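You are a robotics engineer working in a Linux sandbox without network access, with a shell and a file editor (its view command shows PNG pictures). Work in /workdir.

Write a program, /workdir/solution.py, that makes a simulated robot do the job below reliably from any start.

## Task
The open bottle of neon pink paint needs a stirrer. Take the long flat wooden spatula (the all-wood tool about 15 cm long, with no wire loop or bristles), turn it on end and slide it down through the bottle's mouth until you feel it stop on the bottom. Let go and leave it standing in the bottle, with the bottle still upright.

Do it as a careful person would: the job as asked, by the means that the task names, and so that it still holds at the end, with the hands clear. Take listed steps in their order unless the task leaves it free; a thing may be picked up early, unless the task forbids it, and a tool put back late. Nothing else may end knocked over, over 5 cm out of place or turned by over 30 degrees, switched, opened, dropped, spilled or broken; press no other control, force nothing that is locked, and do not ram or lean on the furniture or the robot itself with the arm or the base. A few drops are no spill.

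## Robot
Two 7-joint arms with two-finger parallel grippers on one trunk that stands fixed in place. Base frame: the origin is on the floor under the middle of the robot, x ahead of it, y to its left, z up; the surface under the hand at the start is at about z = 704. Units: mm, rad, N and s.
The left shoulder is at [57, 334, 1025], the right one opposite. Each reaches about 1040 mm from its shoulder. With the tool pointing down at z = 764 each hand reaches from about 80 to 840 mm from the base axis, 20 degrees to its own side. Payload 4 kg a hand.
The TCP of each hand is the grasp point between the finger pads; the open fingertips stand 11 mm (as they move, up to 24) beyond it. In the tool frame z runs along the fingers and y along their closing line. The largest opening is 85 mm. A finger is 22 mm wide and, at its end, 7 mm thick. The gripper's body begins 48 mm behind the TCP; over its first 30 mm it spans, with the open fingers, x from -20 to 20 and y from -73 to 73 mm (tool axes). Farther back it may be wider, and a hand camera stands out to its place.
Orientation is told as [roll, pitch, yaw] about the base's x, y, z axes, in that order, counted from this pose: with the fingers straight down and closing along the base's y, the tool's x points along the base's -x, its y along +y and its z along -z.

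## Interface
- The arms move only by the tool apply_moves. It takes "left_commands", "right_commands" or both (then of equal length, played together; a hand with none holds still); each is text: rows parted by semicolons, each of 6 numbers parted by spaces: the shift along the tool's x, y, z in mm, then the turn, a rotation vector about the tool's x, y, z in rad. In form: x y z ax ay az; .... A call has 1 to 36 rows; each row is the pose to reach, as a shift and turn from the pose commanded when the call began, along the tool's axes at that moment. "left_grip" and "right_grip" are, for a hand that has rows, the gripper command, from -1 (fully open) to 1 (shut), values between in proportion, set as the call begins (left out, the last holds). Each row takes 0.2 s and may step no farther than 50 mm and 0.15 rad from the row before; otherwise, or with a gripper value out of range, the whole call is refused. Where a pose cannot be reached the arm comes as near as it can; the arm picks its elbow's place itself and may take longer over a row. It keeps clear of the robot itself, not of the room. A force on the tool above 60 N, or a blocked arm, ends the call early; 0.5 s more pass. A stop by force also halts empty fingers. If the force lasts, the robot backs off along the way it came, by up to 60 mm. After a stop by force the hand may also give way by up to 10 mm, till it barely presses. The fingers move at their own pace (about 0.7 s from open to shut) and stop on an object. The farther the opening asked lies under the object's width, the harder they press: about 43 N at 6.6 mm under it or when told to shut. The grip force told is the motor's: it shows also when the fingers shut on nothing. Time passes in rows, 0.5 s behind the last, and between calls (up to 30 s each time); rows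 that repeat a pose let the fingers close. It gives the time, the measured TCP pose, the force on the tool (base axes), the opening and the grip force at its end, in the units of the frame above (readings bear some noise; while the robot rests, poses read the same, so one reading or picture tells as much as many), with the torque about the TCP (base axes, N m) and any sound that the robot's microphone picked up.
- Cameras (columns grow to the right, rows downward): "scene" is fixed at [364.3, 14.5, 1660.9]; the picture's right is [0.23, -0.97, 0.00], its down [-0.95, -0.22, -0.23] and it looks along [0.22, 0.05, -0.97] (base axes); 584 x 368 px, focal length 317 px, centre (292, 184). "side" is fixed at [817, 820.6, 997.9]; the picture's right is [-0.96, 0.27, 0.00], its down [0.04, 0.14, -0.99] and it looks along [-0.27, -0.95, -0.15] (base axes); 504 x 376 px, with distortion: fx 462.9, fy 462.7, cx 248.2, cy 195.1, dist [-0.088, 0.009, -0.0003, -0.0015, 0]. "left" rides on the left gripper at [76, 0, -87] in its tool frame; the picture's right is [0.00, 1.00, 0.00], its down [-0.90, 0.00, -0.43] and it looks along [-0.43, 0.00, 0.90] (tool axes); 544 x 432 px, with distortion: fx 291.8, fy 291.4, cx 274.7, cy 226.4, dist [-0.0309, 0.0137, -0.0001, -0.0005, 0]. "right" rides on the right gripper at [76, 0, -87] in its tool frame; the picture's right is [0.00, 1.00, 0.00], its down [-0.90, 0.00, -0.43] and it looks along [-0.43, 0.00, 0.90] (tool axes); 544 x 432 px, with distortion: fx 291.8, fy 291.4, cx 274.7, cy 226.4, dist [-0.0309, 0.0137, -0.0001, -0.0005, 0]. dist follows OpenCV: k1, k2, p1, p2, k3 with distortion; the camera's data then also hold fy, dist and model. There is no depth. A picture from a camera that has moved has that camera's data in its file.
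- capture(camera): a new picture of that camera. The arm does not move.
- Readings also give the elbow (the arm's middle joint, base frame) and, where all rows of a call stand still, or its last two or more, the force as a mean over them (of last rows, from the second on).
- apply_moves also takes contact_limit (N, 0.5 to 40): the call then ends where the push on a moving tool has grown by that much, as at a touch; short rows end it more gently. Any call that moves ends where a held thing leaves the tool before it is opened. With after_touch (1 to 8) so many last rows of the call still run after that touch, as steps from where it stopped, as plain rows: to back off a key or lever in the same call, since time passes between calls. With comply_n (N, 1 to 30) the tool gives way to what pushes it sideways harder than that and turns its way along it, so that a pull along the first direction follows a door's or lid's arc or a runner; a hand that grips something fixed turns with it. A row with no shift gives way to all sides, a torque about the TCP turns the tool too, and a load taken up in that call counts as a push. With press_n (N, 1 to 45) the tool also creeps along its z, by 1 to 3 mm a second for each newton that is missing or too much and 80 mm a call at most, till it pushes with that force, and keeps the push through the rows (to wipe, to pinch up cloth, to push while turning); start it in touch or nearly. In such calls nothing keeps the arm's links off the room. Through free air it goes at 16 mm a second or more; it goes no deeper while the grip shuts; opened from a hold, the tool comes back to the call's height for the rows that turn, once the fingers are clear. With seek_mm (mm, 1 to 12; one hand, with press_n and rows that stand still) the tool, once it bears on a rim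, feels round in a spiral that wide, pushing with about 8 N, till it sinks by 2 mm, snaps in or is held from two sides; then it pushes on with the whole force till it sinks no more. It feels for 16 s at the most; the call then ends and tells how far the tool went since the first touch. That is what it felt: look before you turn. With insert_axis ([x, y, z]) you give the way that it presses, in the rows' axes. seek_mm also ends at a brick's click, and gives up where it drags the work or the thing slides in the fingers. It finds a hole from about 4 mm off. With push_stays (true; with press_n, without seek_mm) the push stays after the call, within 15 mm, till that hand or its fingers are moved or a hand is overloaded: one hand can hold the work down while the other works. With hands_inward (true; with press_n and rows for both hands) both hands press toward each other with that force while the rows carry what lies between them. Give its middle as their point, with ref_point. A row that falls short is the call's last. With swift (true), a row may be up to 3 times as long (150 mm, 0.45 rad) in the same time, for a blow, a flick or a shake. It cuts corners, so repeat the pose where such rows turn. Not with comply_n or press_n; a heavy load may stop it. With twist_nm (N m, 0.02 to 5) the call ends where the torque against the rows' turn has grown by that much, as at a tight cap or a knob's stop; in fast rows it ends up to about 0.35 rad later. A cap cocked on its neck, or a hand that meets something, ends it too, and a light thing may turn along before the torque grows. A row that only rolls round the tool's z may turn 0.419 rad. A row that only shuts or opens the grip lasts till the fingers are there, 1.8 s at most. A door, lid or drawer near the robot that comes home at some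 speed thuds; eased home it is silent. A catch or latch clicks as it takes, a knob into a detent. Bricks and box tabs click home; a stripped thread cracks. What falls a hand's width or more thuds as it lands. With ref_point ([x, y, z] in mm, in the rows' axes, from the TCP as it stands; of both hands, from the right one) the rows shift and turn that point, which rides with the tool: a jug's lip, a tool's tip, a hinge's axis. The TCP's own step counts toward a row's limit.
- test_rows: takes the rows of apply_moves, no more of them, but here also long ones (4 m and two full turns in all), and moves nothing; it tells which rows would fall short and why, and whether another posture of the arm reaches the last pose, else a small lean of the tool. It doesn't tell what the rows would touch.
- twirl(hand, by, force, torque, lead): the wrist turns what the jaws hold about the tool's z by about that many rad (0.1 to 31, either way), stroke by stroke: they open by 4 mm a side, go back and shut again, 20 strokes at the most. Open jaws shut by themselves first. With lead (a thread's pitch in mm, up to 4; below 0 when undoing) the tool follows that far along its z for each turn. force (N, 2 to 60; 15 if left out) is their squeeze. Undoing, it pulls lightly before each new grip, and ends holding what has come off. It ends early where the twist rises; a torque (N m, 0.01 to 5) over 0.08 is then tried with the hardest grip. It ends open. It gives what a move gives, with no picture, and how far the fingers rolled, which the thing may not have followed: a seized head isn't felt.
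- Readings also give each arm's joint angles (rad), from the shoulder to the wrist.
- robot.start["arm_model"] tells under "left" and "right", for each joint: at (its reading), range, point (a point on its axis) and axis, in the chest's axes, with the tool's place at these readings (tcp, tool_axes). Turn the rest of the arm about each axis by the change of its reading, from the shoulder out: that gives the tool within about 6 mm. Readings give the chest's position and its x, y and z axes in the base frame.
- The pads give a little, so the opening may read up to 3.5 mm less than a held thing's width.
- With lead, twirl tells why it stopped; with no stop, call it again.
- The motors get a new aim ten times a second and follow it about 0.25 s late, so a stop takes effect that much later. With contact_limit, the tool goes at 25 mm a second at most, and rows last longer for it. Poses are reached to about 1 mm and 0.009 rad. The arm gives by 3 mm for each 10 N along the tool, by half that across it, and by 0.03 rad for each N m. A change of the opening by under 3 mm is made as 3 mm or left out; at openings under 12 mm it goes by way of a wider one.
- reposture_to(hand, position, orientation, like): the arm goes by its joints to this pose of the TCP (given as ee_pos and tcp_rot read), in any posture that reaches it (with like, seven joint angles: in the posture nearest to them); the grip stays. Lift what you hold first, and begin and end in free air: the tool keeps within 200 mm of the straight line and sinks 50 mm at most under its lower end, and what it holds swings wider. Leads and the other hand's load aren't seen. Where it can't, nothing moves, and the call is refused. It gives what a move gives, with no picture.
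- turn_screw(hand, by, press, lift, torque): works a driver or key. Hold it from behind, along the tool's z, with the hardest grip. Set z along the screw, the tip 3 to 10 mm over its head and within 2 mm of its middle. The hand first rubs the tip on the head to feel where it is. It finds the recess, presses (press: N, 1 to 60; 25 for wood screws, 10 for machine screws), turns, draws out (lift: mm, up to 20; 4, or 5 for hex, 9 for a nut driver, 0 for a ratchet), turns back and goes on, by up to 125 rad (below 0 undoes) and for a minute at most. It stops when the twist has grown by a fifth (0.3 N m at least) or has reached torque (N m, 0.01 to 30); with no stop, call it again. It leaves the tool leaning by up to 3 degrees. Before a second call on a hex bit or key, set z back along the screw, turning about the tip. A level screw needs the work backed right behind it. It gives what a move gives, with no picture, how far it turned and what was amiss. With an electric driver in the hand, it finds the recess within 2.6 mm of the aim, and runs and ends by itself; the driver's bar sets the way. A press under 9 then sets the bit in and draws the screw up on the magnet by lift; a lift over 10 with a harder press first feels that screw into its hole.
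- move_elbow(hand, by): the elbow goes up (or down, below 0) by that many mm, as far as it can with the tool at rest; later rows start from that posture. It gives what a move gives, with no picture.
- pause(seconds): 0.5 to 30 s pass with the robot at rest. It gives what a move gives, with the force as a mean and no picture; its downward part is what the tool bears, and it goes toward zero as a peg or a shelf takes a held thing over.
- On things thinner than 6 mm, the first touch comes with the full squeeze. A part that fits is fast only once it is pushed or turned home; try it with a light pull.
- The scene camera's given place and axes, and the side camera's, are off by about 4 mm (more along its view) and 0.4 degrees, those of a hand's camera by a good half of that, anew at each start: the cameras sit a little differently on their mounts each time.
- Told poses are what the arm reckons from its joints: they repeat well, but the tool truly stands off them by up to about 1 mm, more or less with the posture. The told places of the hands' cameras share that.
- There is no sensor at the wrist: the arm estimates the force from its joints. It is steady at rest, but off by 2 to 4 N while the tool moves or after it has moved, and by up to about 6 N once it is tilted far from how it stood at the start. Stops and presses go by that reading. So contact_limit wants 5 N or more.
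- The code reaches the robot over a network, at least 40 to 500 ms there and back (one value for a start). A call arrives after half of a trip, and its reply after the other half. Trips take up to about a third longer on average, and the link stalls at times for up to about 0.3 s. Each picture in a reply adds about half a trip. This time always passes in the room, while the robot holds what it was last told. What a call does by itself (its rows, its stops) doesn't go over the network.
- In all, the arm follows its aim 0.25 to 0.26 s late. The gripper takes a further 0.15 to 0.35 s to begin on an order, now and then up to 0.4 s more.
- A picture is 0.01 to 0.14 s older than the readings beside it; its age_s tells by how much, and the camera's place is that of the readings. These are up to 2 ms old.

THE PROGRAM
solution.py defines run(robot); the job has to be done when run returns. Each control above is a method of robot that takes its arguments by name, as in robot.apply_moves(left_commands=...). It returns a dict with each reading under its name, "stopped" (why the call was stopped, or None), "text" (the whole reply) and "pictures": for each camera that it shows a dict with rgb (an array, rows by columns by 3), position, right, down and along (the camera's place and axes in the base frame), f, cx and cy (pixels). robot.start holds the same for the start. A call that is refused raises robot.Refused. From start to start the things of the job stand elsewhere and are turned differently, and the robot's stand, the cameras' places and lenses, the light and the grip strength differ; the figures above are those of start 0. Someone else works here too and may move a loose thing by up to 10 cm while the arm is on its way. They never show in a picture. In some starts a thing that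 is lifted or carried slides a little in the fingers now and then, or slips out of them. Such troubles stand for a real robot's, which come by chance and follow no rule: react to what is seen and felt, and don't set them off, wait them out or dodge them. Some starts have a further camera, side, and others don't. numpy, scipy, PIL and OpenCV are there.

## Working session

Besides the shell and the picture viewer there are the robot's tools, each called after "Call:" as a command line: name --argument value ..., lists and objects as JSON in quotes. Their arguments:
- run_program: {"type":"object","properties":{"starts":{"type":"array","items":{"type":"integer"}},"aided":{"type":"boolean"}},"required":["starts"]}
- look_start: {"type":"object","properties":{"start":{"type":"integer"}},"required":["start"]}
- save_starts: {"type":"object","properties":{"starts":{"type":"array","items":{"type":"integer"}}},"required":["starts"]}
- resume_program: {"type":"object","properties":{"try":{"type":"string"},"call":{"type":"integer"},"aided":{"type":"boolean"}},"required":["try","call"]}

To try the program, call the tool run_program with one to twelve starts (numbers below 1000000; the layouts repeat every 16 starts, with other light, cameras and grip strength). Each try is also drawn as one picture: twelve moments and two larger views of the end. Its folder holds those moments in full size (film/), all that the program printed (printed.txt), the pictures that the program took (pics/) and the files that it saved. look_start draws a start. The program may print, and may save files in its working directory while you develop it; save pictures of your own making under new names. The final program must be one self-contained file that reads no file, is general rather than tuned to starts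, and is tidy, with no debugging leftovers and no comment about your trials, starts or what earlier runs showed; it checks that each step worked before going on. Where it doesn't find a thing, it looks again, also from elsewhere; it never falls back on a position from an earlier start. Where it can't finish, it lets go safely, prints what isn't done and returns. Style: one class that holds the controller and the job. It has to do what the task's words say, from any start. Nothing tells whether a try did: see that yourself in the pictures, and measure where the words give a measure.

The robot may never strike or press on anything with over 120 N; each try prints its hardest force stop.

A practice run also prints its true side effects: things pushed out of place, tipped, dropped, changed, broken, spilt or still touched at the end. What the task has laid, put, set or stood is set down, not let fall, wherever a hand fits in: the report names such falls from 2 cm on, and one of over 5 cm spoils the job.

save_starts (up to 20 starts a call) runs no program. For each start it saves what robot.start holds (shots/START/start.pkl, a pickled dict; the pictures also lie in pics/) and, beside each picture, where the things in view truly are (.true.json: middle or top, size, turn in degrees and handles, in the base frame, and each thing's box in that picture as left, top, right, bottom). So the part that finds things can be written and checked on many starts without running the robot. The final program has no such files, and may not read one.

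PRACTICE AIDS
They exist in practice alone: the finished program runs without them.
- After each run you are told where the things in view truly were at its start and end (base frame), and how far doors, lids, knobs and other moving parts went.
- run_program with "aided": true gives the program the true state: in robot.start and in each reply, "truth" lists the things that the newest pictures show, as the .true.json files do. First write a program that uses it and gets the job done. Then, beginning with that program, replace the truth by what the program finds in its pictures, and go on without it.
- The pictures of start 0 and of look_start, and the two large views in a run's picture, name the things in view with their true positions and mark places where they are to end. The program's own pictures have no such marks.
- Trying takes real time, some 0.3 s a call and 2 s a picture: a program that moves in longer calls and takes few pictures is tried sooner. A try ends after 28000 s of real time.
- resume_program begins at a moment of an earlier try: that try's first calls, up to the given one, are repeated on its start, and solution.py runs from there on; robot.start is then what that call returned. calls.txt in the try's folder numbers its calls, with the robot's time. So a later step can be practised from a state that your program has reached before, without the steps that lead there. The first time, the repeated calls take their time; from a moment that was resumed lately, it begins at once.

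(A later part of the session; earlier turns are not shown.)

View /workdir/dev/m_scene0.png

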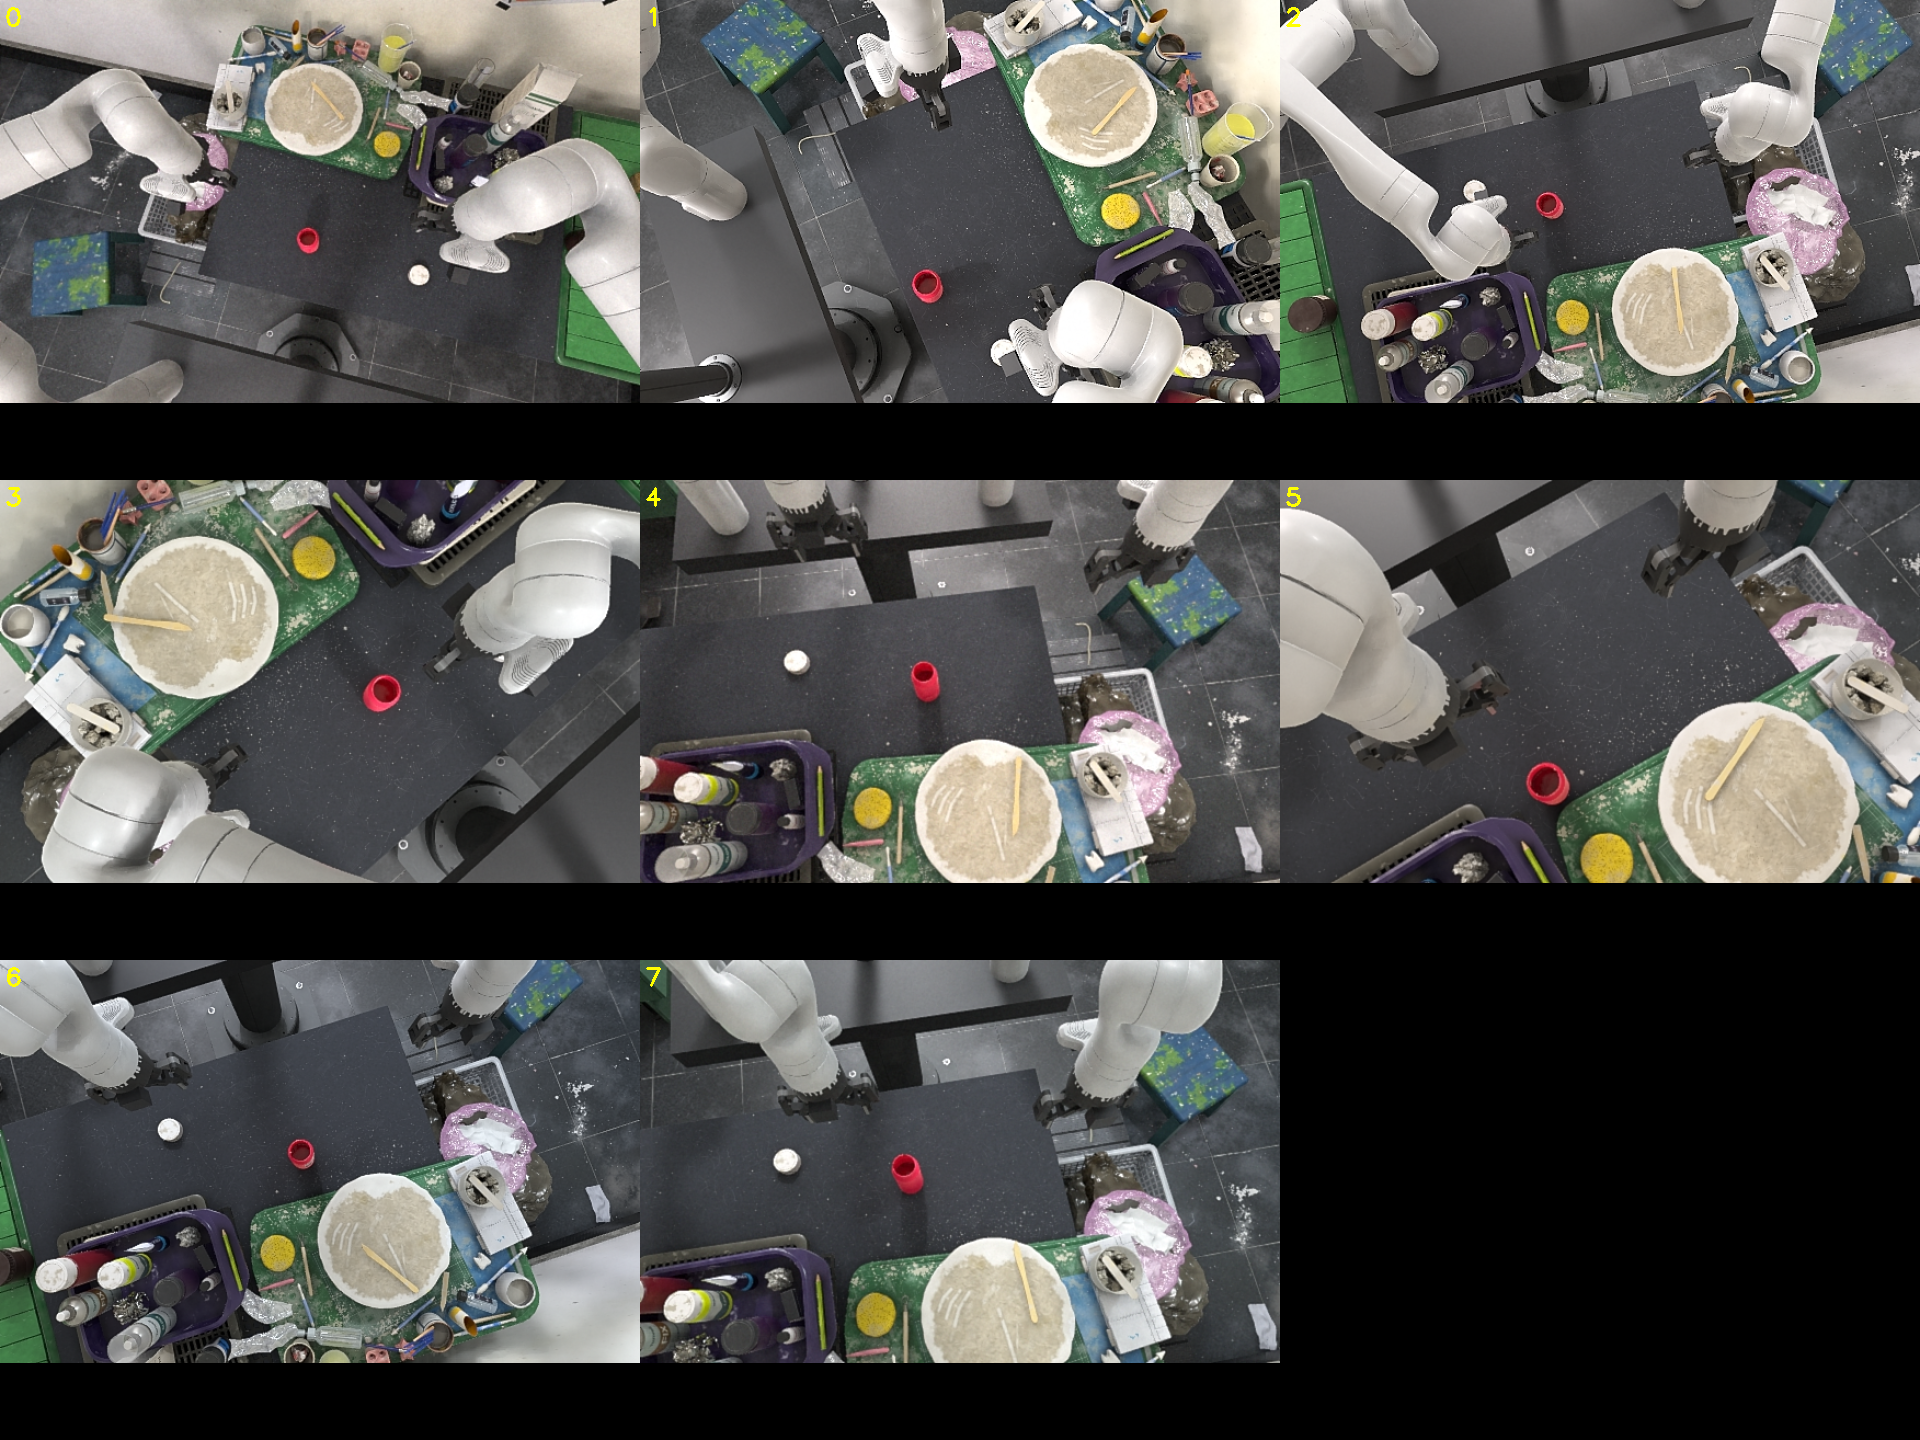

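View /workdir/dev/m_scene1.png

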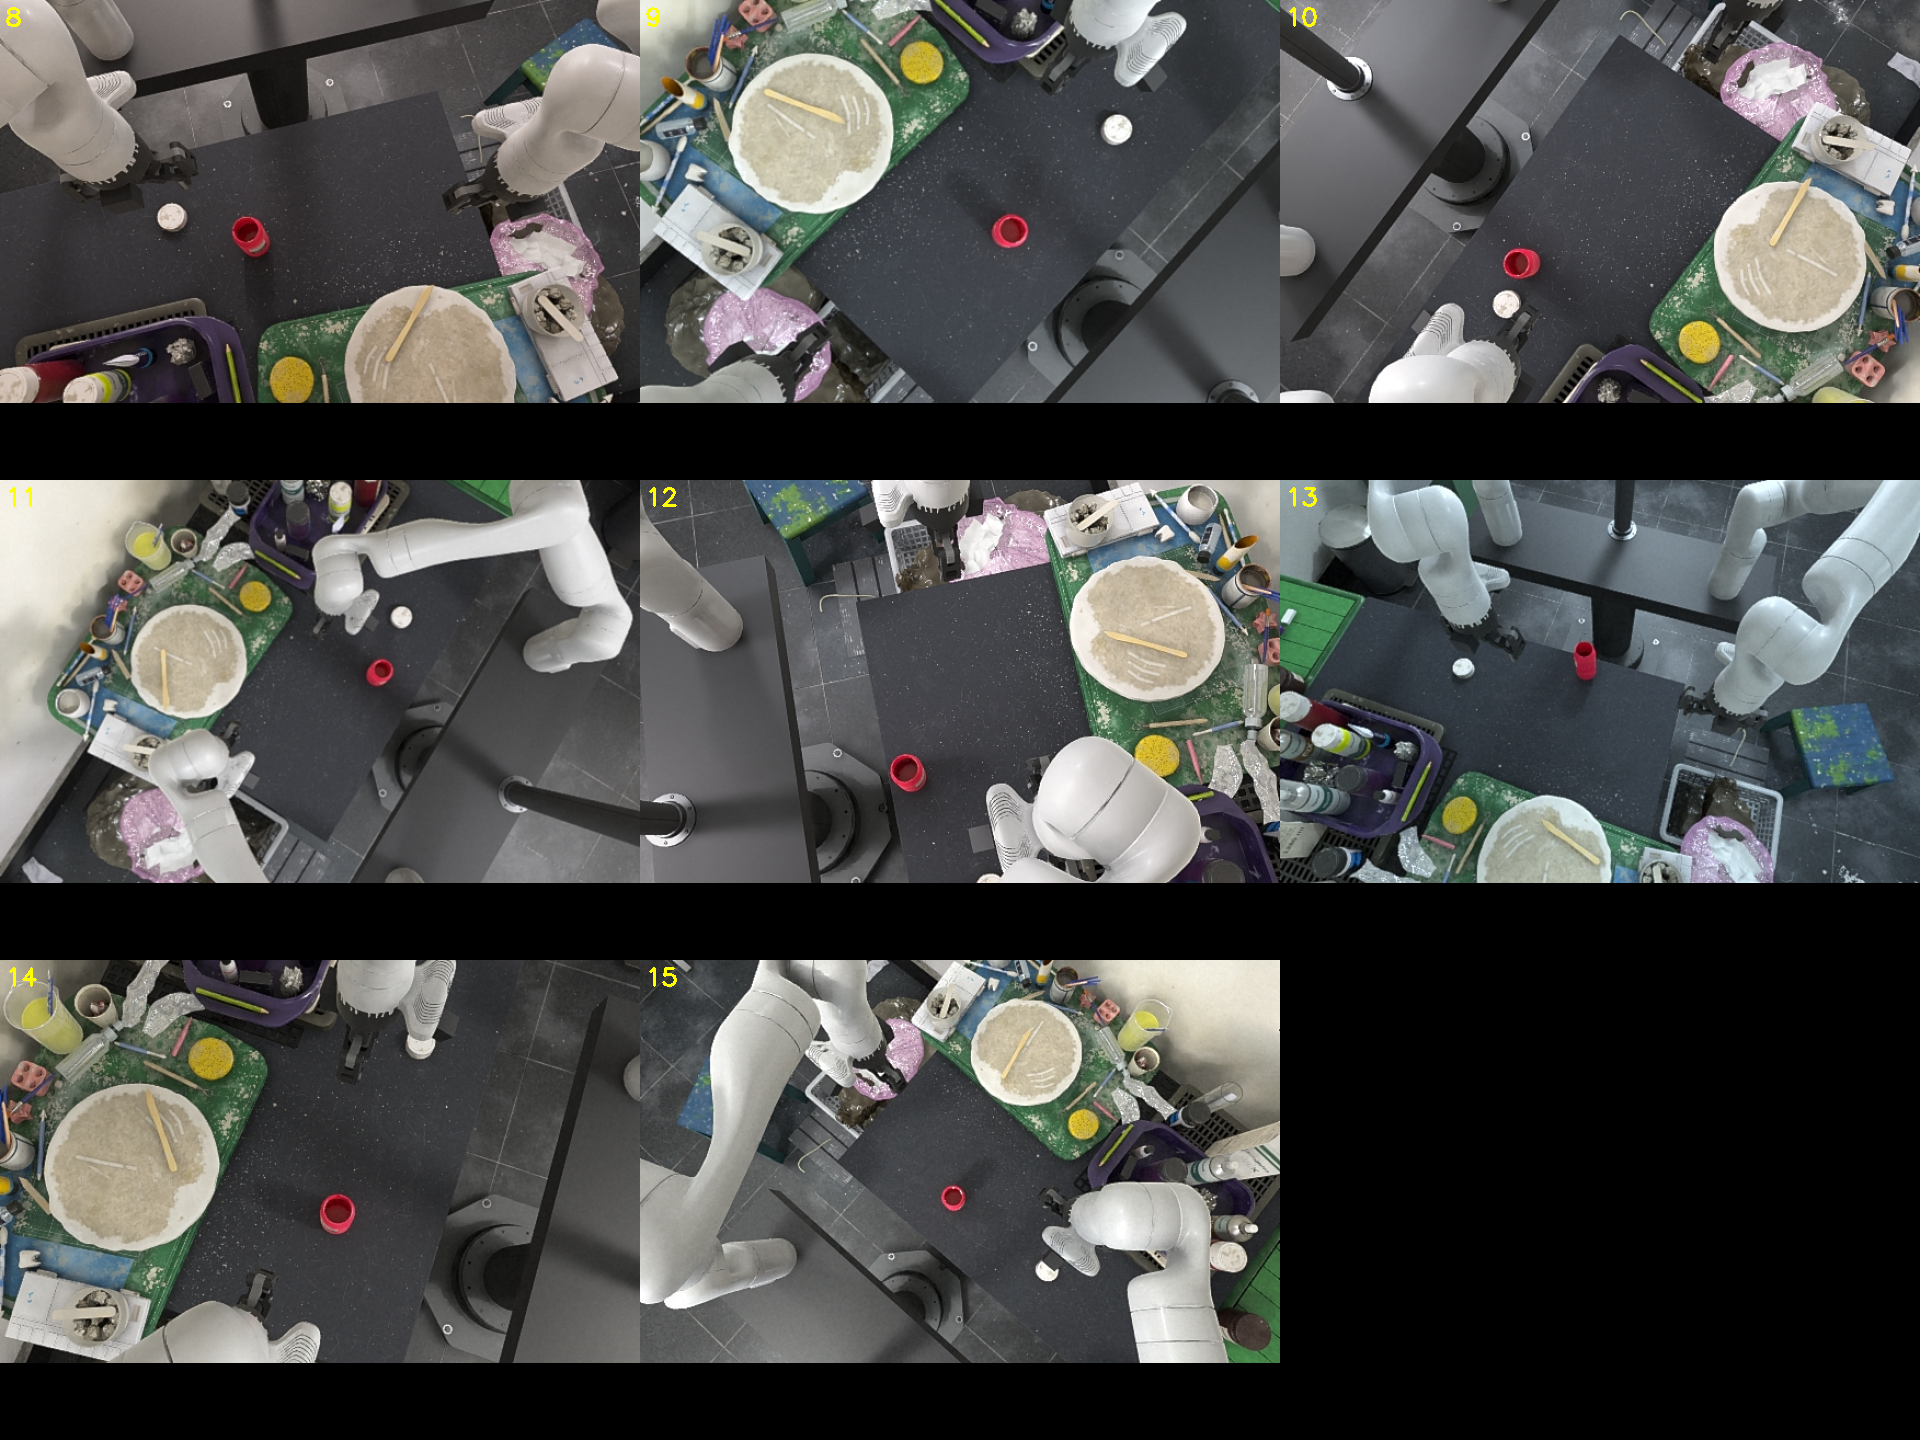

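View /workdir/dev/m_side0.png

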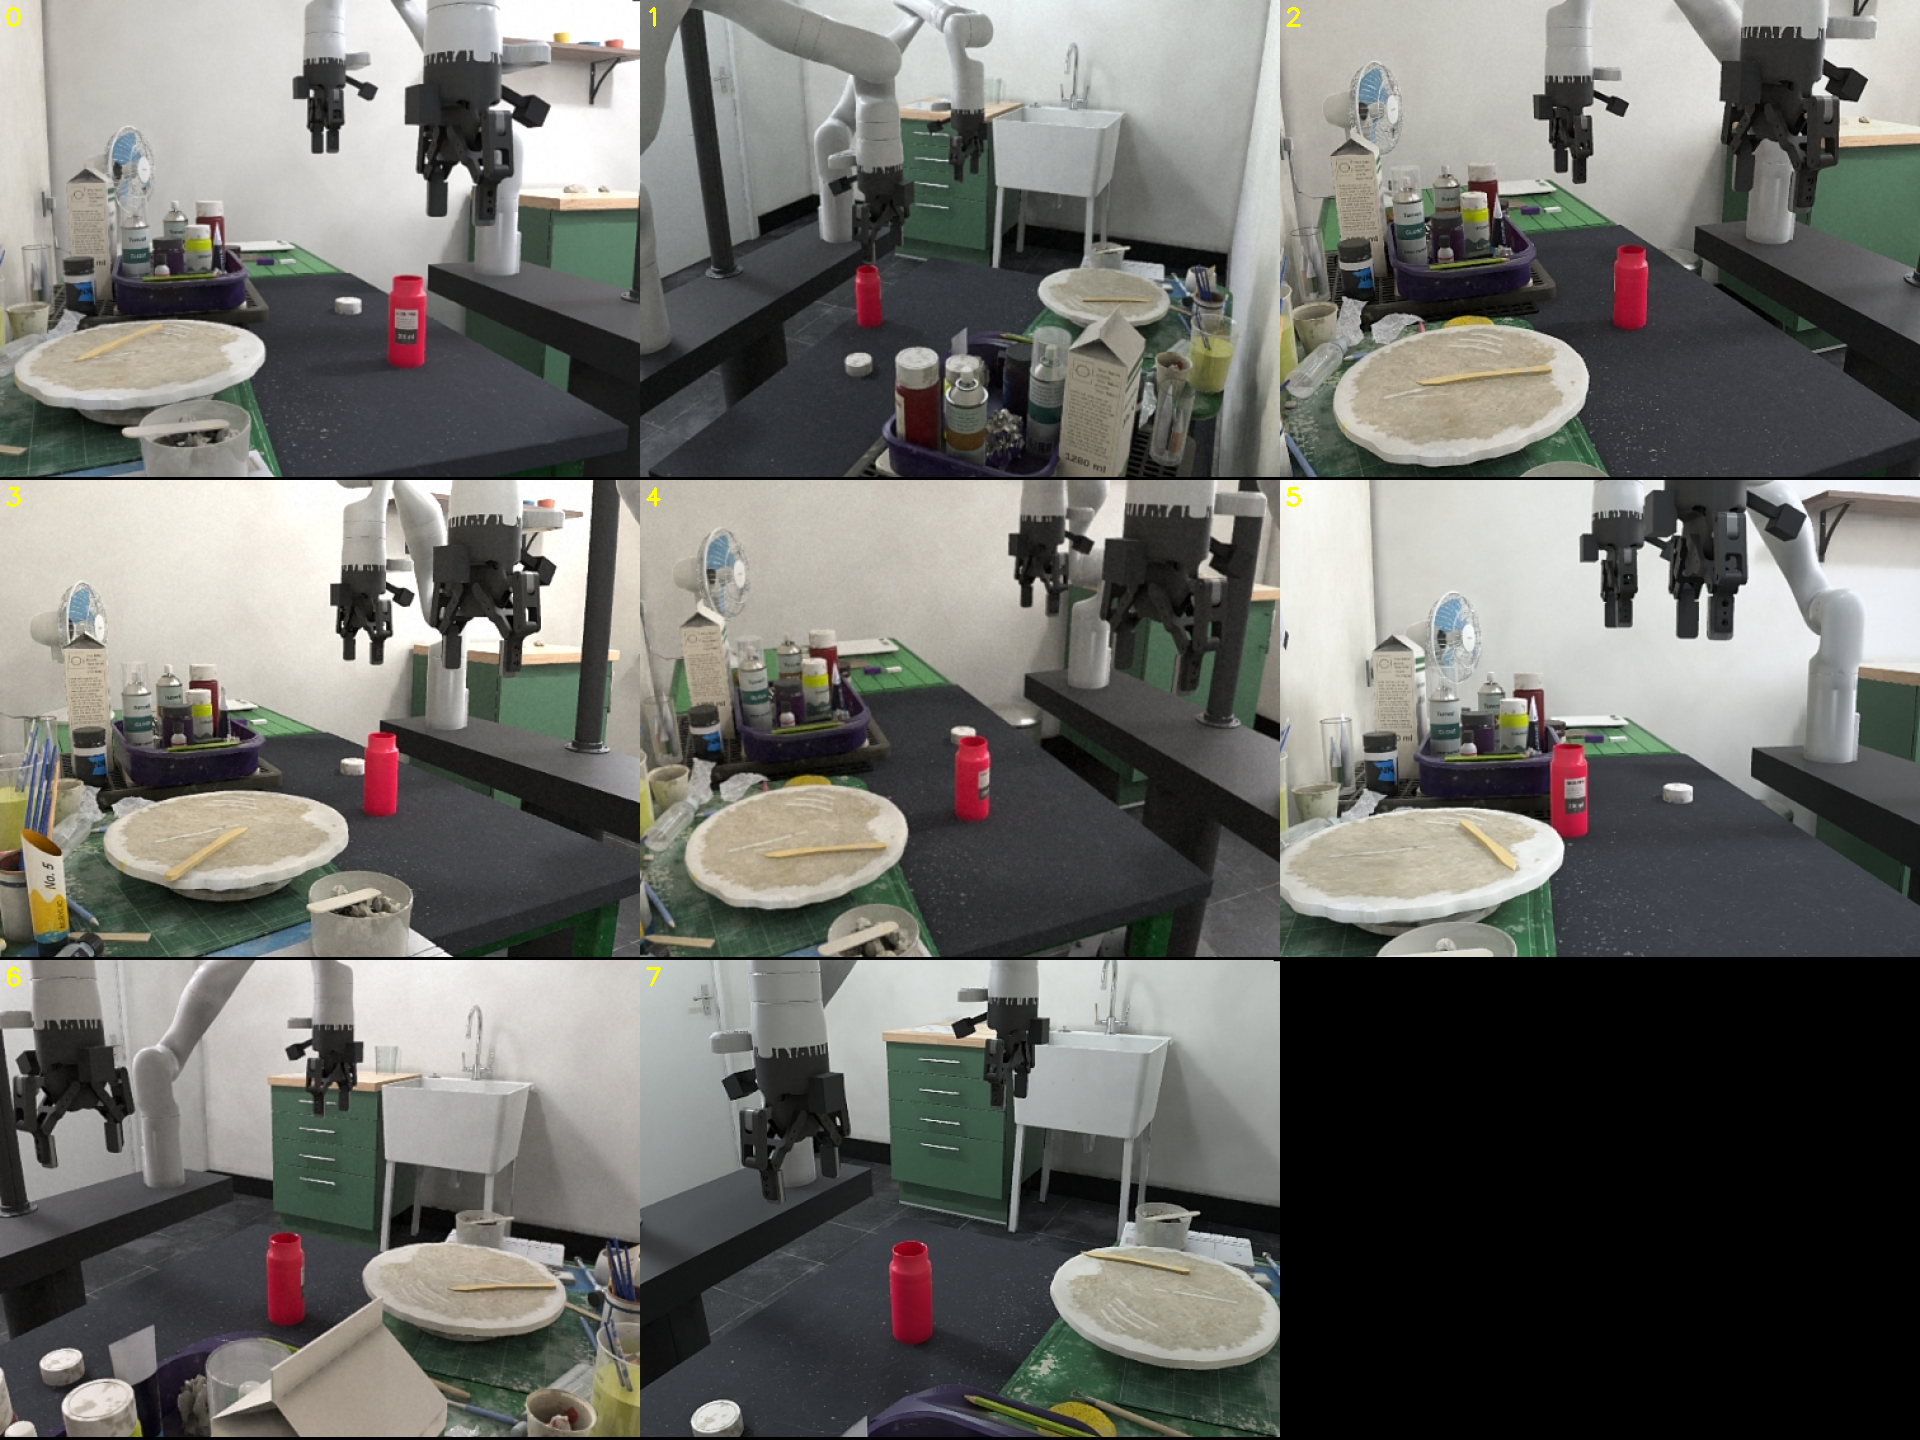

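View /workdir/dev/m_left0.png

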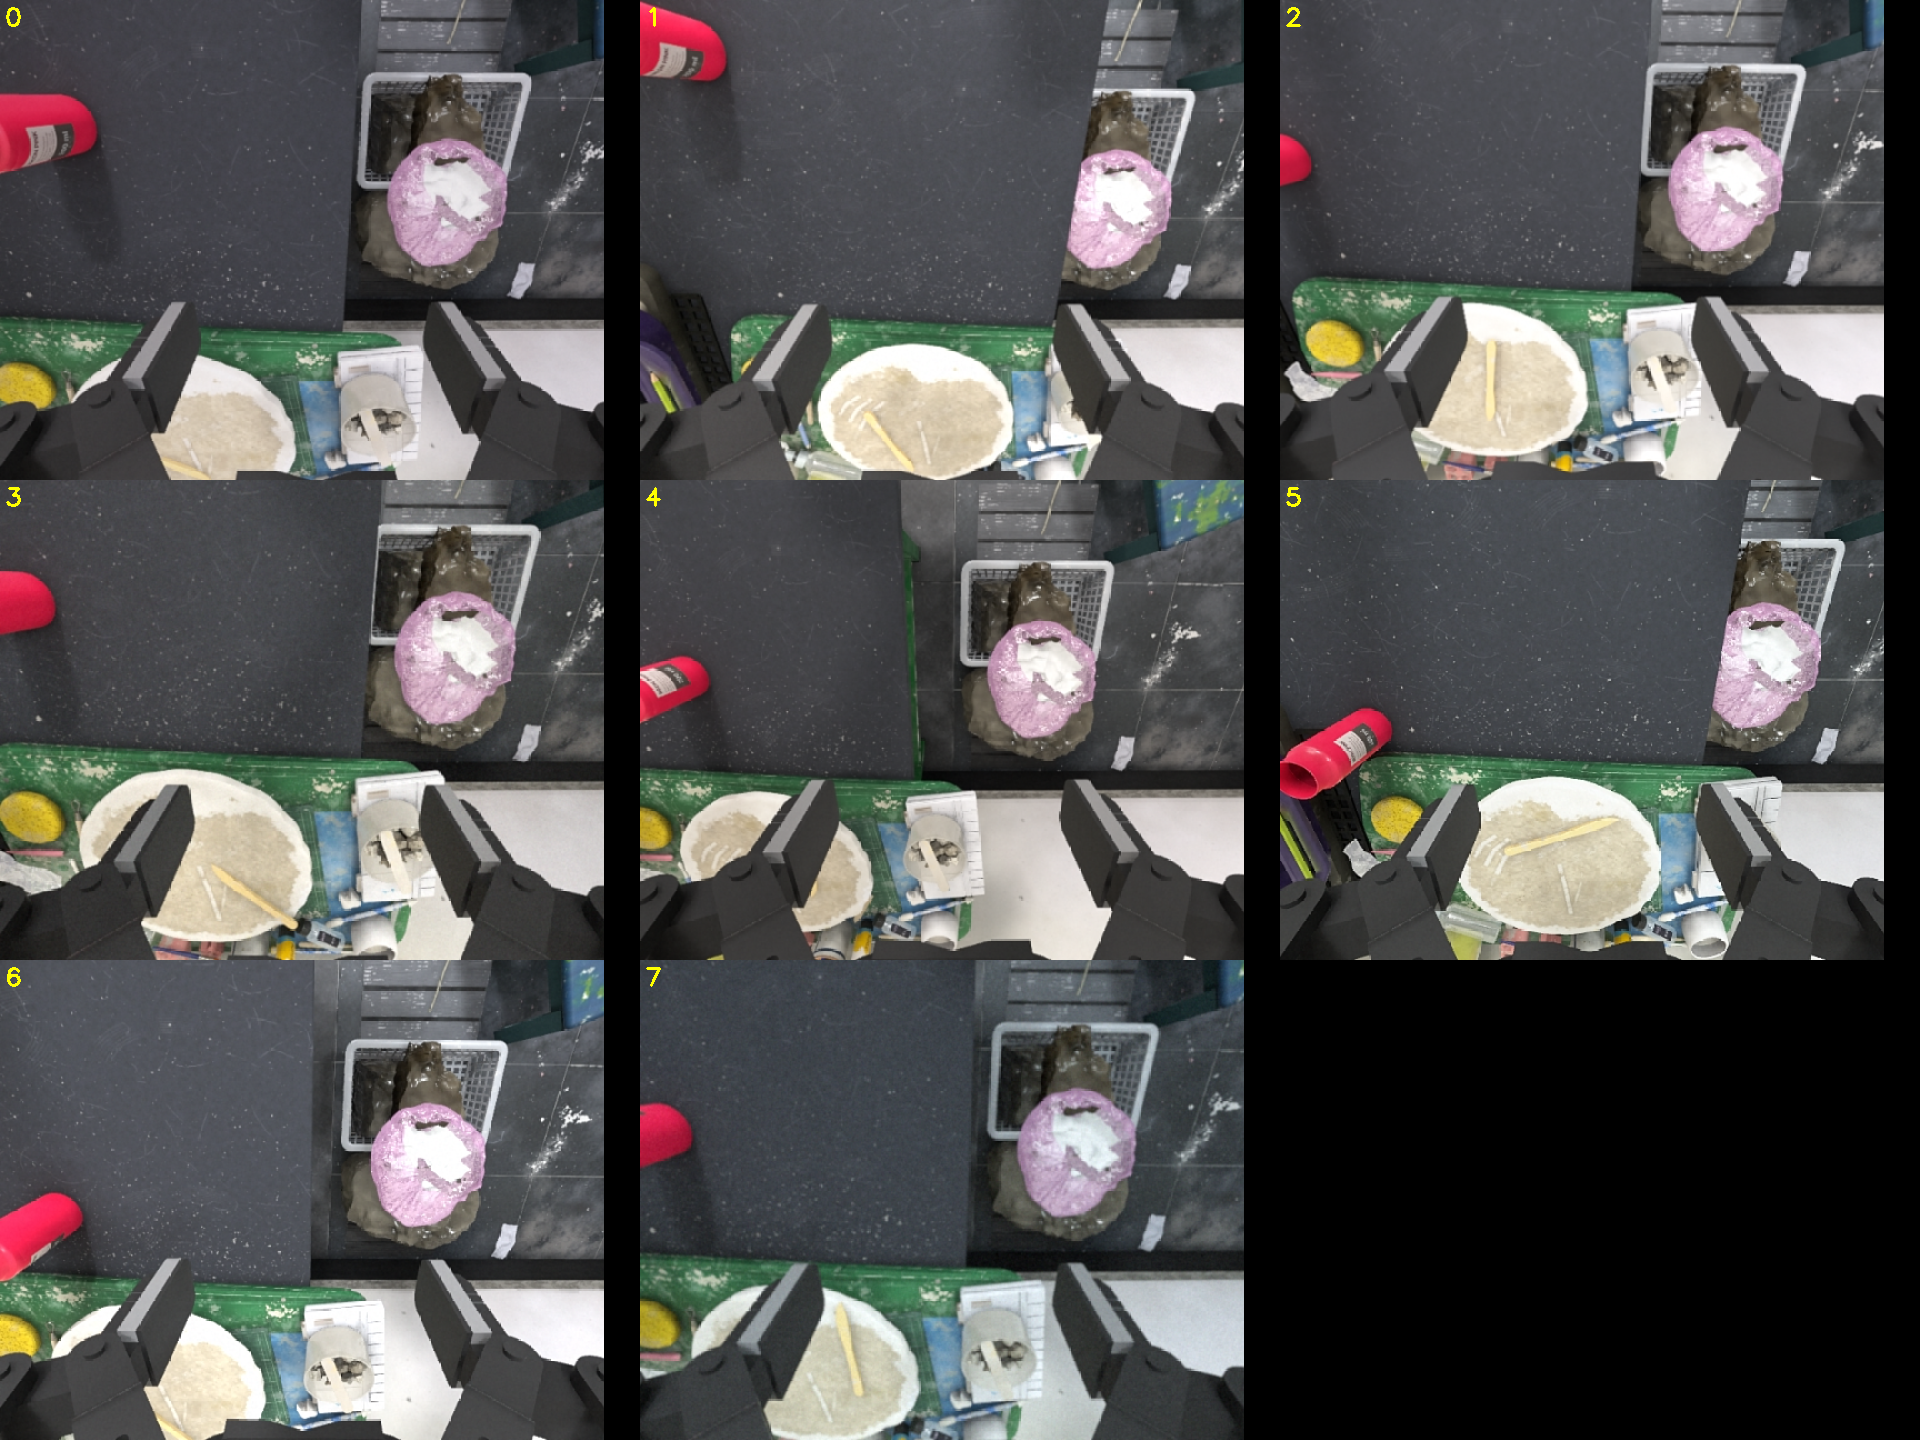

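```bash
cd /workdir; cat > dev/lib.py <<'E'
import numpy as np, cv2
from scipy.spatial.transform import Rotation as Rot
R0=np.diag([-1.,1.,-1.])
def unit(v): v=np.asarray(v,float); return v/np.linalg.norm(v)
def rv(v): return Rot.from_rotvec(v).as_matrix()
def rpy2R(r): return Rot.from_euler('xyz',r).as_matrix()@R0
def R2rpy(R): return Rot.from_matrix(R@R0.T).as_euler('xyz')
class Kin:
    def __init__(s,start,hand):
        m=start['arm_model'][hand]
        A=np.array(start['chest axes']).T; c=np.array(start['chest position'])
        s.at=np.array(m['at']); s.rng=np.array(m['range'])
        s.pt=np.array(m['point'])@A.T+c; ax=np.array(m['axis'])@A.T; s.ax=ax/np.linalg.norm(ax,axis=1)[:,None]
        s.tcp=A@np.array(m['tcp'])+c; s.R=A@np.array(m['tool_axes']).T
        s.K=np.array([[[0,-a[2],a[1]],[a[2],0,-a[0]],[-a[1],a[0],0]] for a in s.ax]); s.K2=s.K@s.K
    def fk(s,q):
        d=np.asarray(q)-s.at
        Rs=np.eye(3)+np.sin(d)[:,None,None]*s.K+(1-np.cos(d))[:,None,None]*s.K2
        R=np.eye(3); t=np.zeros(3); P=np.empty((7,3)); X=np.empty((7,3))
        for i in range(7):
            P[i]=R@s.pt[i]+t; X[i]=R@s.ax[i]
            R=R@Rs[i]; t=P[i]-R@s.pt[i]
        return R@s.tcp+t,R@s.R,P,X
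    def ik(s,p,R,q,iters=60,margin=0.05):
        q=np.array(q,float)
        for _ in range(iters):
            pp,RR,P,X=s.fk(q)
            e=np.r_[(p-pp)/300,cv2.Rodrigues(R@RR.T)[0].ravel()]
            if np.abs(e).max()<1e-3: return q
            J=np.vstack([np.cross(X,pp-P).T/300,X.T])
            dq=J.T@np.linalg.solve(J@J.T+2e-3*np.eye(6),e)
            q=np.clip(q+dq/max(1,np.abs(dq).max()/0.4),s.rng[:,0]+margin,s.rng[:,1]-margin)
        return None
def grasp_R(s,theta,side,roll=0):
    """s: horizontal unit along long part; side=+1 camera on long part's side"""
    z=np.sin(theta)*s+np.cos(theta)*np.array([0,0,-1.])
    x=side*(np.cos(theta)*s+np.sin(theta)*np.array([0,0,1.]))
    return rv(s*roll)@np.column_stack([x,np.cross(z,x),z])
E
cat > dev/reach.py <<'E'
import pickle,json,sys
sys.path.insert(0,'dev')
from lib import *
for st in range(16):
    d=pickle.load(open(f'shots/{st}/start.pkl','rb'))
    t=json.load(open(f'shots/{st}/pics/000_scene.true.json'))['things']
    sp=[o for o in t if 'spatula' in o['name']][0]
    c=np.array(sp['centre']); a=np.radians(sp['yaw']); u=np.array([np.cos(a),np.sin(a),0])
    print(st,c,sp['yaw'])
    for hand in('left','right'):
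        k=Kin(d,hand)
        for sg in(1,-1):
            s=sg*u; out=''
            for off in (63,0):
              out+=f'  off{off}:'
              for th in(0,15,30,45,60):
                ok=''
                for side in(1,-1):
                    R=grasp_R(s,np.radians(th),side); p=c-s*off-R[:,2]*22
                    q=None
                    for j7 in (0,-2,-4):
                        q0=k.at.copy(); q0[6]+=j7
                        q=k.ik(p,R,q0)
                        if q is not None:break
                    ok+= ('+' if side>0 else '-') if q is not None else '.'
                out+=f' {th}{ok}'
            print('    ',hand[0],'%+d'%sg,out)
E
python3 dev/reach.py
```

```text
0 [854. 115. 783.] -129.0
     l +1   off63: 0.. 15.. 30.. 45.. 60..  off0: 0.. 15.. 30.. 45.. 60..
     l -1   off63: 0.. 15.. 30.. 45.. 60..  off0: 0.. 15.. 30.. 45.. 60..
     r +1   off63: 0.. 15.. 30.. 45.. 60..  off0: 0.. 15.. 30.. 45.. 60..
     r -1   off63: 0.. 15.. 30+- 45+- 60+-  off0: 0.. 15.. 30.. 45+- 60+-
1 [864. 161. 783.] -157.0
     l +1   off63: 0.. 15.. 30.. 45.. 60..  off0: 0.. 15.. 30.. 45.. 60..
     l -1   off63: 0.. 15+- 30+- 45+- 60+-  off0: 0.. 15.. 30+- 45+- 60+-
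     r +1   off63: 0.. 15.. 30.. 45.. 60..  off0: 0.. 15.. 30.. 45.. 60..
     r -1   off63: 0.. 15.. 30+- 45+- 60+-  off0: 0.. 15.. 30.. 45+- 60+-
2 [757. 109. 783.] 171.0
     l +1   off63: 0.. 15.. 30.. 45.. 60..  off0: 0.. 15.. 30.. 45.. 60..
     l -1   off63: 0+- 15+- 30+- 45+- 60+-  off0: 0.. 15+- 30+- 45+- 60+-
     r +1   off63: 0.. 15.. 30.. 45.. 60..  off0: 0.. 15.. 30.. 45.. 60..
     r -1   off63: 0.. 15+- 30+- 45+- 60+-  off0: 0.. 15.. 30+- 45+- 60+-
3 [819. 263. 783.] 42.0
     l +1   off63: 0+. 15+. 30+. 45+. 60+.  off0: 0.. 15+. 30+. 45+. 60+.
     l -1   off63: 0.. 15.. 30.. 45.. 60..  off0: 0.. 15.. 30.. 45.. 60..
     r +1   off63: 0.. 15.. 30.. 45+- 60+-  off0: 0.. 15.. 30.. 45+- 60+-
     r -1   off63: 0.. 15.. 30.. 45.. 60..  off0: 0.. 15.. 30.. 45.. 60..
4 [805. 257. 783.] 167.0
     l +1   off63: 0.. 15.. 30.. 45.. 60..  off0: 0.. 15.. 30.. 45.. 60..
     l -1   off63: 0.- 15.- 30.- 45.- 60+-  off0: 0.. 15.- 30.- 45.- 60+-
     r +1   off63: 0.. 15.. 30.. 45.. 60..  off0: 0.. 15.. 30.. 45.. 60..
     r -1   off63: 0.. 15.. 30.. 45.. 60..  off0: 0.. 15.. 30.. 45.. 60..
5 [715. 154. 783.] -69.0
     l +1   off63: 0+- 15+- 30+- 45+- 60+-  off0: 0+- 15+- 30+- 45+- 60+-
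     l -1   off63: 0+- 15.. 30.. 45.. 60..  off0: 0+- 15.. 30.. 45.. 60..
     r +1   off63: 0.. 15.. 30.. 45.. 60..  off0: 0.. 15.. 30.. 45.. 60..
     r -1   off63: 0.. 15.. 30.. 45.. 60..  off0: 0.. 15.. 30.. 45.. 60..
6 [936.  87. 783.] 32.0
     l +1   off63: 0.. 15.. 30.. 45.. 60+-  off0: 0.. 15.. 30.. 45.. 60..
     l -1   off63: 0.. 15.. 30.. 45.. 60..  off0: 0.. 15.. 30.. 45.. 60..
     r +1   off63: 0.. 15.. 30.. 45+- 60+-  off0: 0.. 15.. 30.. 45.. 60+-
     r -1   off63: 0.. 15.. 30.. 45.. 60..  off0: 0.. 15.. 30.. 45.. 60..
7 [777. 207. 783.] 2.0
     l +1   off63: 0+- 15+- 30+- 45+- 60+-  off0: 0+- 15+- 30+- 45+- 60+-
     l -1   off63: 0.. 15.. 30.. 45.. 60..  off0: 0+- 15.. 30.. 45.. 60..
     r +1   off63: 0.. 15.. 30+- 45+- 60+-  off0: 0.. 15.. 30.. 45+- 60+-
     r -1   off63: 0.. 15.. 30.. 45.. 60..  off0: 0.. 15.. 30.. 45.. 60..
8 [744.  88. 783.] -48.0
     l +1   off63: 0+- 15+- 30+- 45+- 60+-  off0: 0+- 15+- 30+- 45+- 60+-
     l -1   off63: 0.. 15.. 30.. 45.. 60..  off0: 0+- 15.. 30.. 45.. 60..
     r +1   off63: 0.. 15.. 30.. 45.. 60..  off0: 0.. 15.. 30.. 45.. 60..
     r -1   off63: 0.. 15.. 30.. 45.. 60..  off0: 0.. 15.. 30.. 45.. 60..
9 [815. 122. 783.] 22.0
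     l +1   off63: 0.. 15+. 30+. 45+. 60+.  off0: 0.. 15+. 30+. 45+. 60+.
     l -1   off63: 0.. 15.. 30.. 45.. 60..  off0: 0.. 15.. 30.. 45.. 60..
     r +1   off63: 0.. 15.. 30+- 45+- 60+-  off0: 0.. 15.. 30+- 45+- 60+-
     r -1   off63: 0.. 15.. 30.. 45.. 60..  off0: 0.. 15.. 30.. 45.. 60..
10 [783. 264. 783.] -87.0
     l +1   off63: 0.- 15.- 30.- 45.. 60..  off0: 0.- 15.- 30.- 45.- 60..
     l -1   off63: 0.. 15.. 30.. 45.. 60..  off0: 0+. 15.. 30.. 45.. 60..
     r +1   off63: 0.. 15.. 30.. 45.. 60..  off0: 0.. 15.. 30.. 45.. 60..
     r -1   off63: 0.. 15.. 30.. 45.. 60..  off0: 0.. 15.. 30.. 45.. 60..
11 [798. 215. 783.] -54.0
     l +1   off63: 0+- 15+- 30+- 45+- 60+-  off0: 0.. 15+- 30+- 45+- 60+-
     l -1   off63: 0.. 15.. 30.. 45.. 60..  off0: 0.. 15.. 30.. 45.. 60..
     r +1   off63: 0.. 15.. 30.. 45.. 60..  off0: 0.. 15.. 30.. 45.. 60..
     r -1   off63: 0.. 15.. 30.. 45.. 60..  off0: 0.. 15.. 30.. 45.. 60..
12 [811. 113. 783.] -31.0
     l +1   off63: 0+- 15+- 30+- 45+- 60+-  off0: 0.. 15+- 30+- 45+- 60+-
     l -1   off63: 0.. 15.. 30.. 45.. 60..  off0: 0.. 15.. 30.. 45.. 60..
     r +1   off63: 0.. 15.. 30.. 45.. 60..  off0: 0.. 15.. 30.. 45.. 60..
     r -1   off63: 0.. 15.. 30.. 45.. 60..  off0: 0.. 15.. 30.. 45.. 60..
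13 [818. 130. 783.] 73.0
     l +1   off63: 0.. 15.. 30.. 45.. 60..  off0: 0.. 15.. 30.. 45.. 60..
     l -1   off63: 0.. 15.. 30.. 45.. 60..  off0: 0.. 15.. 30.. 45.. 60..
     r +1   off63: 0.. 15.. 30+- 45+- 60+-  off0: 0.. 15.. 30.. 45+- 60+-
     r -1   off63: 0.. 15.. 30.. 45.. 60..  off0: 0.. 15.. 30.. 45.. 60..
14 [805.  29. 783.] 130.0
     l +1   off63: 0.. 15.. 30.. 45.. 60..  off0: 0.. 15.. 30.. 45.. 60..
     l -1   off63: 0.. 15+- 30+- 45+- 60+-  off0: 0.. 15+- 30+- 45+- 60+-
     r +1   off63: 0.. 15.. 30.. 45.. 60..  off0: 0.. 15.. 30.. 45.. 60..
     r -1   off63: 0.. 15.. 30.. 45.. 60..  off0: 0.. 15.. 30.. 45.. 60..
15 [806. 211. 783.] -170.0
     l +1   off63: 0.. 15.. 30.. 45.. 60..  off0: 0.. 15.. 30.. 45.. 60..
     l -1   off63: 0+. 15+. 30+- 45+- 60+-  off0: 0.. 15+. 30+- 45+- 60+-
     r +1   off63: 0.. 15.. 30.. 45.. 60..  off0: 0.. 15.. 30.. 45.. 60..
     r -1   off63: 0.. 15.. 30+- 45+- 60+-  off0: 0.. 15.. 30.. 45+- 60+-
```

```bash
cd /workdir; cat > dev/base.py <<'E'
class Dev:
    def __init__(s,robot):
        s.r=robot; s.last=robot.start
        s.kin={h:Kin(robot.start,h) for h in('left','right')} if 'arm_model' in robot.start else None
    def pose(s,h): return np.array(s.last[h+'_ee_pos']),rpy2R(s.last[h+'_tcp_rot'])
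    def show(s,h,tag=''):
        l=s.last
        print(tag,'t',l['time'],h,l[h+'_ee_pos'],l[h+'_tcp_rot'],'F',l[h+'_ft_force'],'T',l[h+'_ft_torque'],'open',l[h+'_opening'],l[h+'_grasp_force'],'stop',l['stopped'],list(l.get('pictures',{})))
    def move(s,h,p,R=None,grip=None,step=30,turn=0.12,hold=0,**kw):
        p0,R_=s.pose(h); R=R_ if R is None else R
        d=R_.T@(np.array(p)-p0); w=Rot.from_matrix(R_.T@R).as_rotvec()
        n=int(max(1,np.ceil(np.linalg.norm(d)/step),np.ceil(np.linalg.norm(w)/turn)))
        rows=[np.r_[d,w]*min(1,(i+1)/n) for i in range(n+hold)]
        a={h+'_commands':';'.join(' '.join('%.4f'%v for v in r) for r in rows)}
        if grip is not None: a[h+'_grip']=grip
        s.last=s.r.apply_moves(**a,**kw); s.show(h,'move'); return s.last
    def cap(s,c,name):
        r=s.r.capture(camera=c); pic=r['pictures'][c]
        import pickle; pickle.dump((pic,{k:v for k,v in r.items() if k!='pictures'}),open(name+'.pkl','wb'))
        return pic
E
cat > dev/e1.py <<'E'
def run(robot):
    d=Dev(robot)
    T={o['name']:o for o in robot.start['truth']}
    sp=T['wooden modelling spatula']; c=np.array(sp['centre']); 
    b=np.array(T['neon pink paint bottle']['centre'])
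    s=unit([1,-0.158,0])
    R=grasp_R(s,np.radians(45),1)
    # half turn about z needed
    q=d.kin['left'].ik(c-s*63+[0,0,120],R,np.array(robot.start['left_joint angles'])-[0,0,0,0,0,0,3.0])
    print(q)
    d.last=robot.reposture_to(hand='left',position=list(c-s*63+[0,0,120]),orientation=list(R2rpy(R)),like=list(q)); d.show('left','repo'); print(d.last['text'])
    d.cap('left','a1')
    r=d.move('left',c-s*63+[0,0,50]-R[:,2]*20,R); print(r['text'])
    d.cap('left','a2')
    R2=grasp_R(s,np.radians(25),1)
    d.move('left',c-s*75+[0,0,40],R2)
    d.cap('left','a3')
    R2=grasp_R(s,np.radians(0),1)
    d.move('left',c-s*85+[0,0,60],R2)
    d.cap('left','a4')
    d.cap('side','a5')
    # bottle with right hand
    d.move('right',b+[20,0,160],R0)
    d.cap('right','b1')
    d.move('right',b+[76,0,120],R0)
    d.cap('right','b2')
    d.move('right',b+[-90,0,140],R0)
    d.cap('right','b3')
E
cat dev/lib.py dev/base.py dev/e1.py > solution.py
```

```text
(no output)
```

Call:
run_program --starts '[2]' --aided true

```text
start 2: the program ran to its end; ended at 31 s after 15 calls; force stops 0; side effects: none; picture: runs/002_start2/film.png
truly, at the start (base frame, mm): wooden modelling spatula middle [757.0, 109.0, 783.0], turned 171.0 degrees; pink paint top [482.0, -114.0, 708.0], turned 99.0 degrees; neon pink paint bottle middle [482.0, -114.0, 766.0], turned 99.0 degrees; white tissue ball middle [645.0, -292.0, 770.0], turned -90.0 degrees; lime pencil middle [715.0, -210.0, 803.0], turned 0.0 degrees; blue paint tube middle [640.0, -356.0, 813.0], turned -98.0 degrees; black pastel box middle [698.0, -263.0, 770.0], turned -78.0 degrees; glue cap middle [748.0, -268.0, 825.0], turned -90.0 degrees; dark purple paint cap middle [735.0,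 -330.0, 845.0], turned -90.0 degrees; neon yellow paint cap middle [672.0, -417.0, 854.0], turned -90.0 degrees; blue tube's cap middle [640.0, -356.0, 752.0], turned -98.0 degrees; small glue bottle middle [748.0, -268.0, 782.0], turned -90.0 degrees; dark purple paint bottle middle [735.0, -330.0, 794.0], turned -90.0 degrees; neon pink paint cap middle [400.0, -280.0, 715.0], turned -90.0 degrees; neon yellow paint bottle middle [672.0, -417.0, 800.0], turned -90.0 degrees; purple paint caddy middle [714.0, -361.0, 768.0], turned -90.0 degrees
truly, at the end (base frame, mm): wooden modelling spatula middle [757.0, 109.0, 783.0], turned 171.0 degrees; pink paint top [482.0, -114.0, 708.0], turned 99.0 degrees; turntable plate middle [778.0, 97.0, 772.0], turned to -0.0 degrees (shut 0.0, open 360.0); turntable middle [778.0, 97.0, 743.0], turned -90.0 degrees; neon pink paint bottle middle [482.0, -114.0, 766.0], turned 99.0 degrees; dry clay scrap middle [725.0, 305.0, 772.0], turned -115.0 degrees; dry clay scrap middle [739.0, 302.0, 778.0], turned -14.0 degrees; dry clay scrap middle [752.0, 303.0, 771.0], turned -58.0 degrees; craft mat middle [852.0, 102.0, 721.0], turned -82.0 degrees; dry clay scrap middle [710.0, 324.0, 773.0], turned -155.0 degrees; flat wooden stick middle [751.0, 329.0, 788.0], turned 22.0 degrees; dry clay scrap middle [766.0, 323.0, 773.0], turned 1.0 degrees; dry clay scrap middle [710.0, 341.0, 777.0], turned 135.0 degrees; clay scrap tub middle [738.0, 330.0, 766.0], turned -90.0 degrees; dry clay scrap middle [732.0, 352.0, 777.0], turned 108.0 degrees; neon pink paint cap middle [400.0, -280.0, 715.0], turned -90.0 degrees
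truly, parts that move: turntable plate turns from 0 (shut) to 360 (open) degrees: -0 at the start, -0 to -0 on the way, -0 at the end
[ 0.72365238  0.67649224  0.49177618  1.81108353  1.00159942 -0.11162867
 -1.33057771]
repo t 12.4 left [694.7, 118.9, 903.3] [-0.003, 0.789, 2.978] F [2.1, 1.5, -0.7] T [-0.21, 0.17, -0.32] open 85.0 0.1 stop None []
time: 12.4
left_ee_pos: [694.7, 118.9, 903.3]
left_tcp_rot: [-0.003, 0.789, 2.978]
left_ft_force: [2.1, 1.5, -0.7]
left_ft_torque: [-0.21, 0.17, -0.32]
left_opening: 85.0
left_grasp_force: 0.1
left_joint angles: [0.726, 0.677, 0.496, 1.815, 0.951, -0.117, -1.278]
left_elbow: [263.1, 157.8, 1351.0]
right_ee_pos: [550.9, -206.8, 940.6]
right_tcp_rot: [0.0, 0.001, 0.0]
right_ft_force: [-0.1, -0.1, -0.4]
right_ft_torque: [0.1, -0.04, 0.03]
right_opening: 85.0
right_grasp_force: 0.0
right_joint angles: [-0.225, 0.705, -0.843, 1.431, 0.536, 1.244, 2.471]
right_elbow: [321.1, -397.2, 1348.0]
chest position: [0.0, 0.0, 1024.7]
chest axes: [[1.0, 0.0, 0.0], [0.0, 1.0, 0.0], [0.0, 0.0, 1.0]]
move t 14.9 left [680.8, 120.8, 846.4] [0.007, 0.78, 2.995] F [2.8, -0.3, 0.4] T [0.16, 0.21, -0.04] open 85.0 0.0 stop None []
time: 14.9
left_ee_pos: [680.8, 120.8, 846.4]
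left_tcp_rot: [0.007, 0.78, 2.995]
left_ft_force: [2.8, -0.3, 0.4]
left_ft_torque: [0.16, 0.21, -0.04]
left_opening: 85.0
left_grasp_force: 0.0
left_joint angles: [0.883, 0.845, 0.737, 1.892, 0.819, -0.344, -1.299]
left_elbow: [266.9, 88.8, 1301.1]
right_ee_pos: [550.9, -206.9, 940.5]
right_tcp_rot: [0.0, 0.001, 0.0]
right_ft_force: [0.0, -0.1, -0.5]
right_ft_torque: [0.09, -0.03, 0.02]
right_opening: 85.0
right_grasp_force: 0.0
right_joint angles: [-0.225, 0.705, -0.843, 1.431, 0.536, 1.244, 2.471]
right_elbow: [321.1, -397.2, 1348.0]
left joints allow a turn about the tool's z of: [6.109, -5.76]
chest position: [0.0, 0.0, 1024.7]
chest axes: [[1.0, 0.0, 0.0], [0.0, 1.0, 0.0], [0.0, 0.0, 1.0]]
move t 18.2 left [682.8, 121.3, 823.4] [-0.005, 0.44, 2.985] F [1.8, 1.0, -1.1] T [-0.16, 0.12, -0.07] open 85.0 0.1 stop None []
move t 21.0 left [673.0, 121.5, 843.4] [0.0, -0.002, 2.981] F [1.1, 0.0, 0.9] T [0.08, 0.01, -0.17] open 85.0 0.2 stop None []
move t 24.5 right [502.1, -114.2, 926.2] [-0.003, 0.0, 0.0] F [1.1, -1.0, 0.9] T [0.05, 0.06, -0.07] open 85.0 0.0 stop None []
move t 26.9 right [557.9, -113.6, 885.4] [0.0, 0.003, 0.002] F [-0.5, -0.9, 0.1] T [0.1, -0.17, 0.07] open 85.0 0.1 stop None []
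move t 30.3 right [391.3, -114.2, 906.2] [0.0, -0.002, 0.0] F [1.3, -0.2, 0.9] T [0.0, 0.15, -0.16] open 85.0 0.1 stop None []
```

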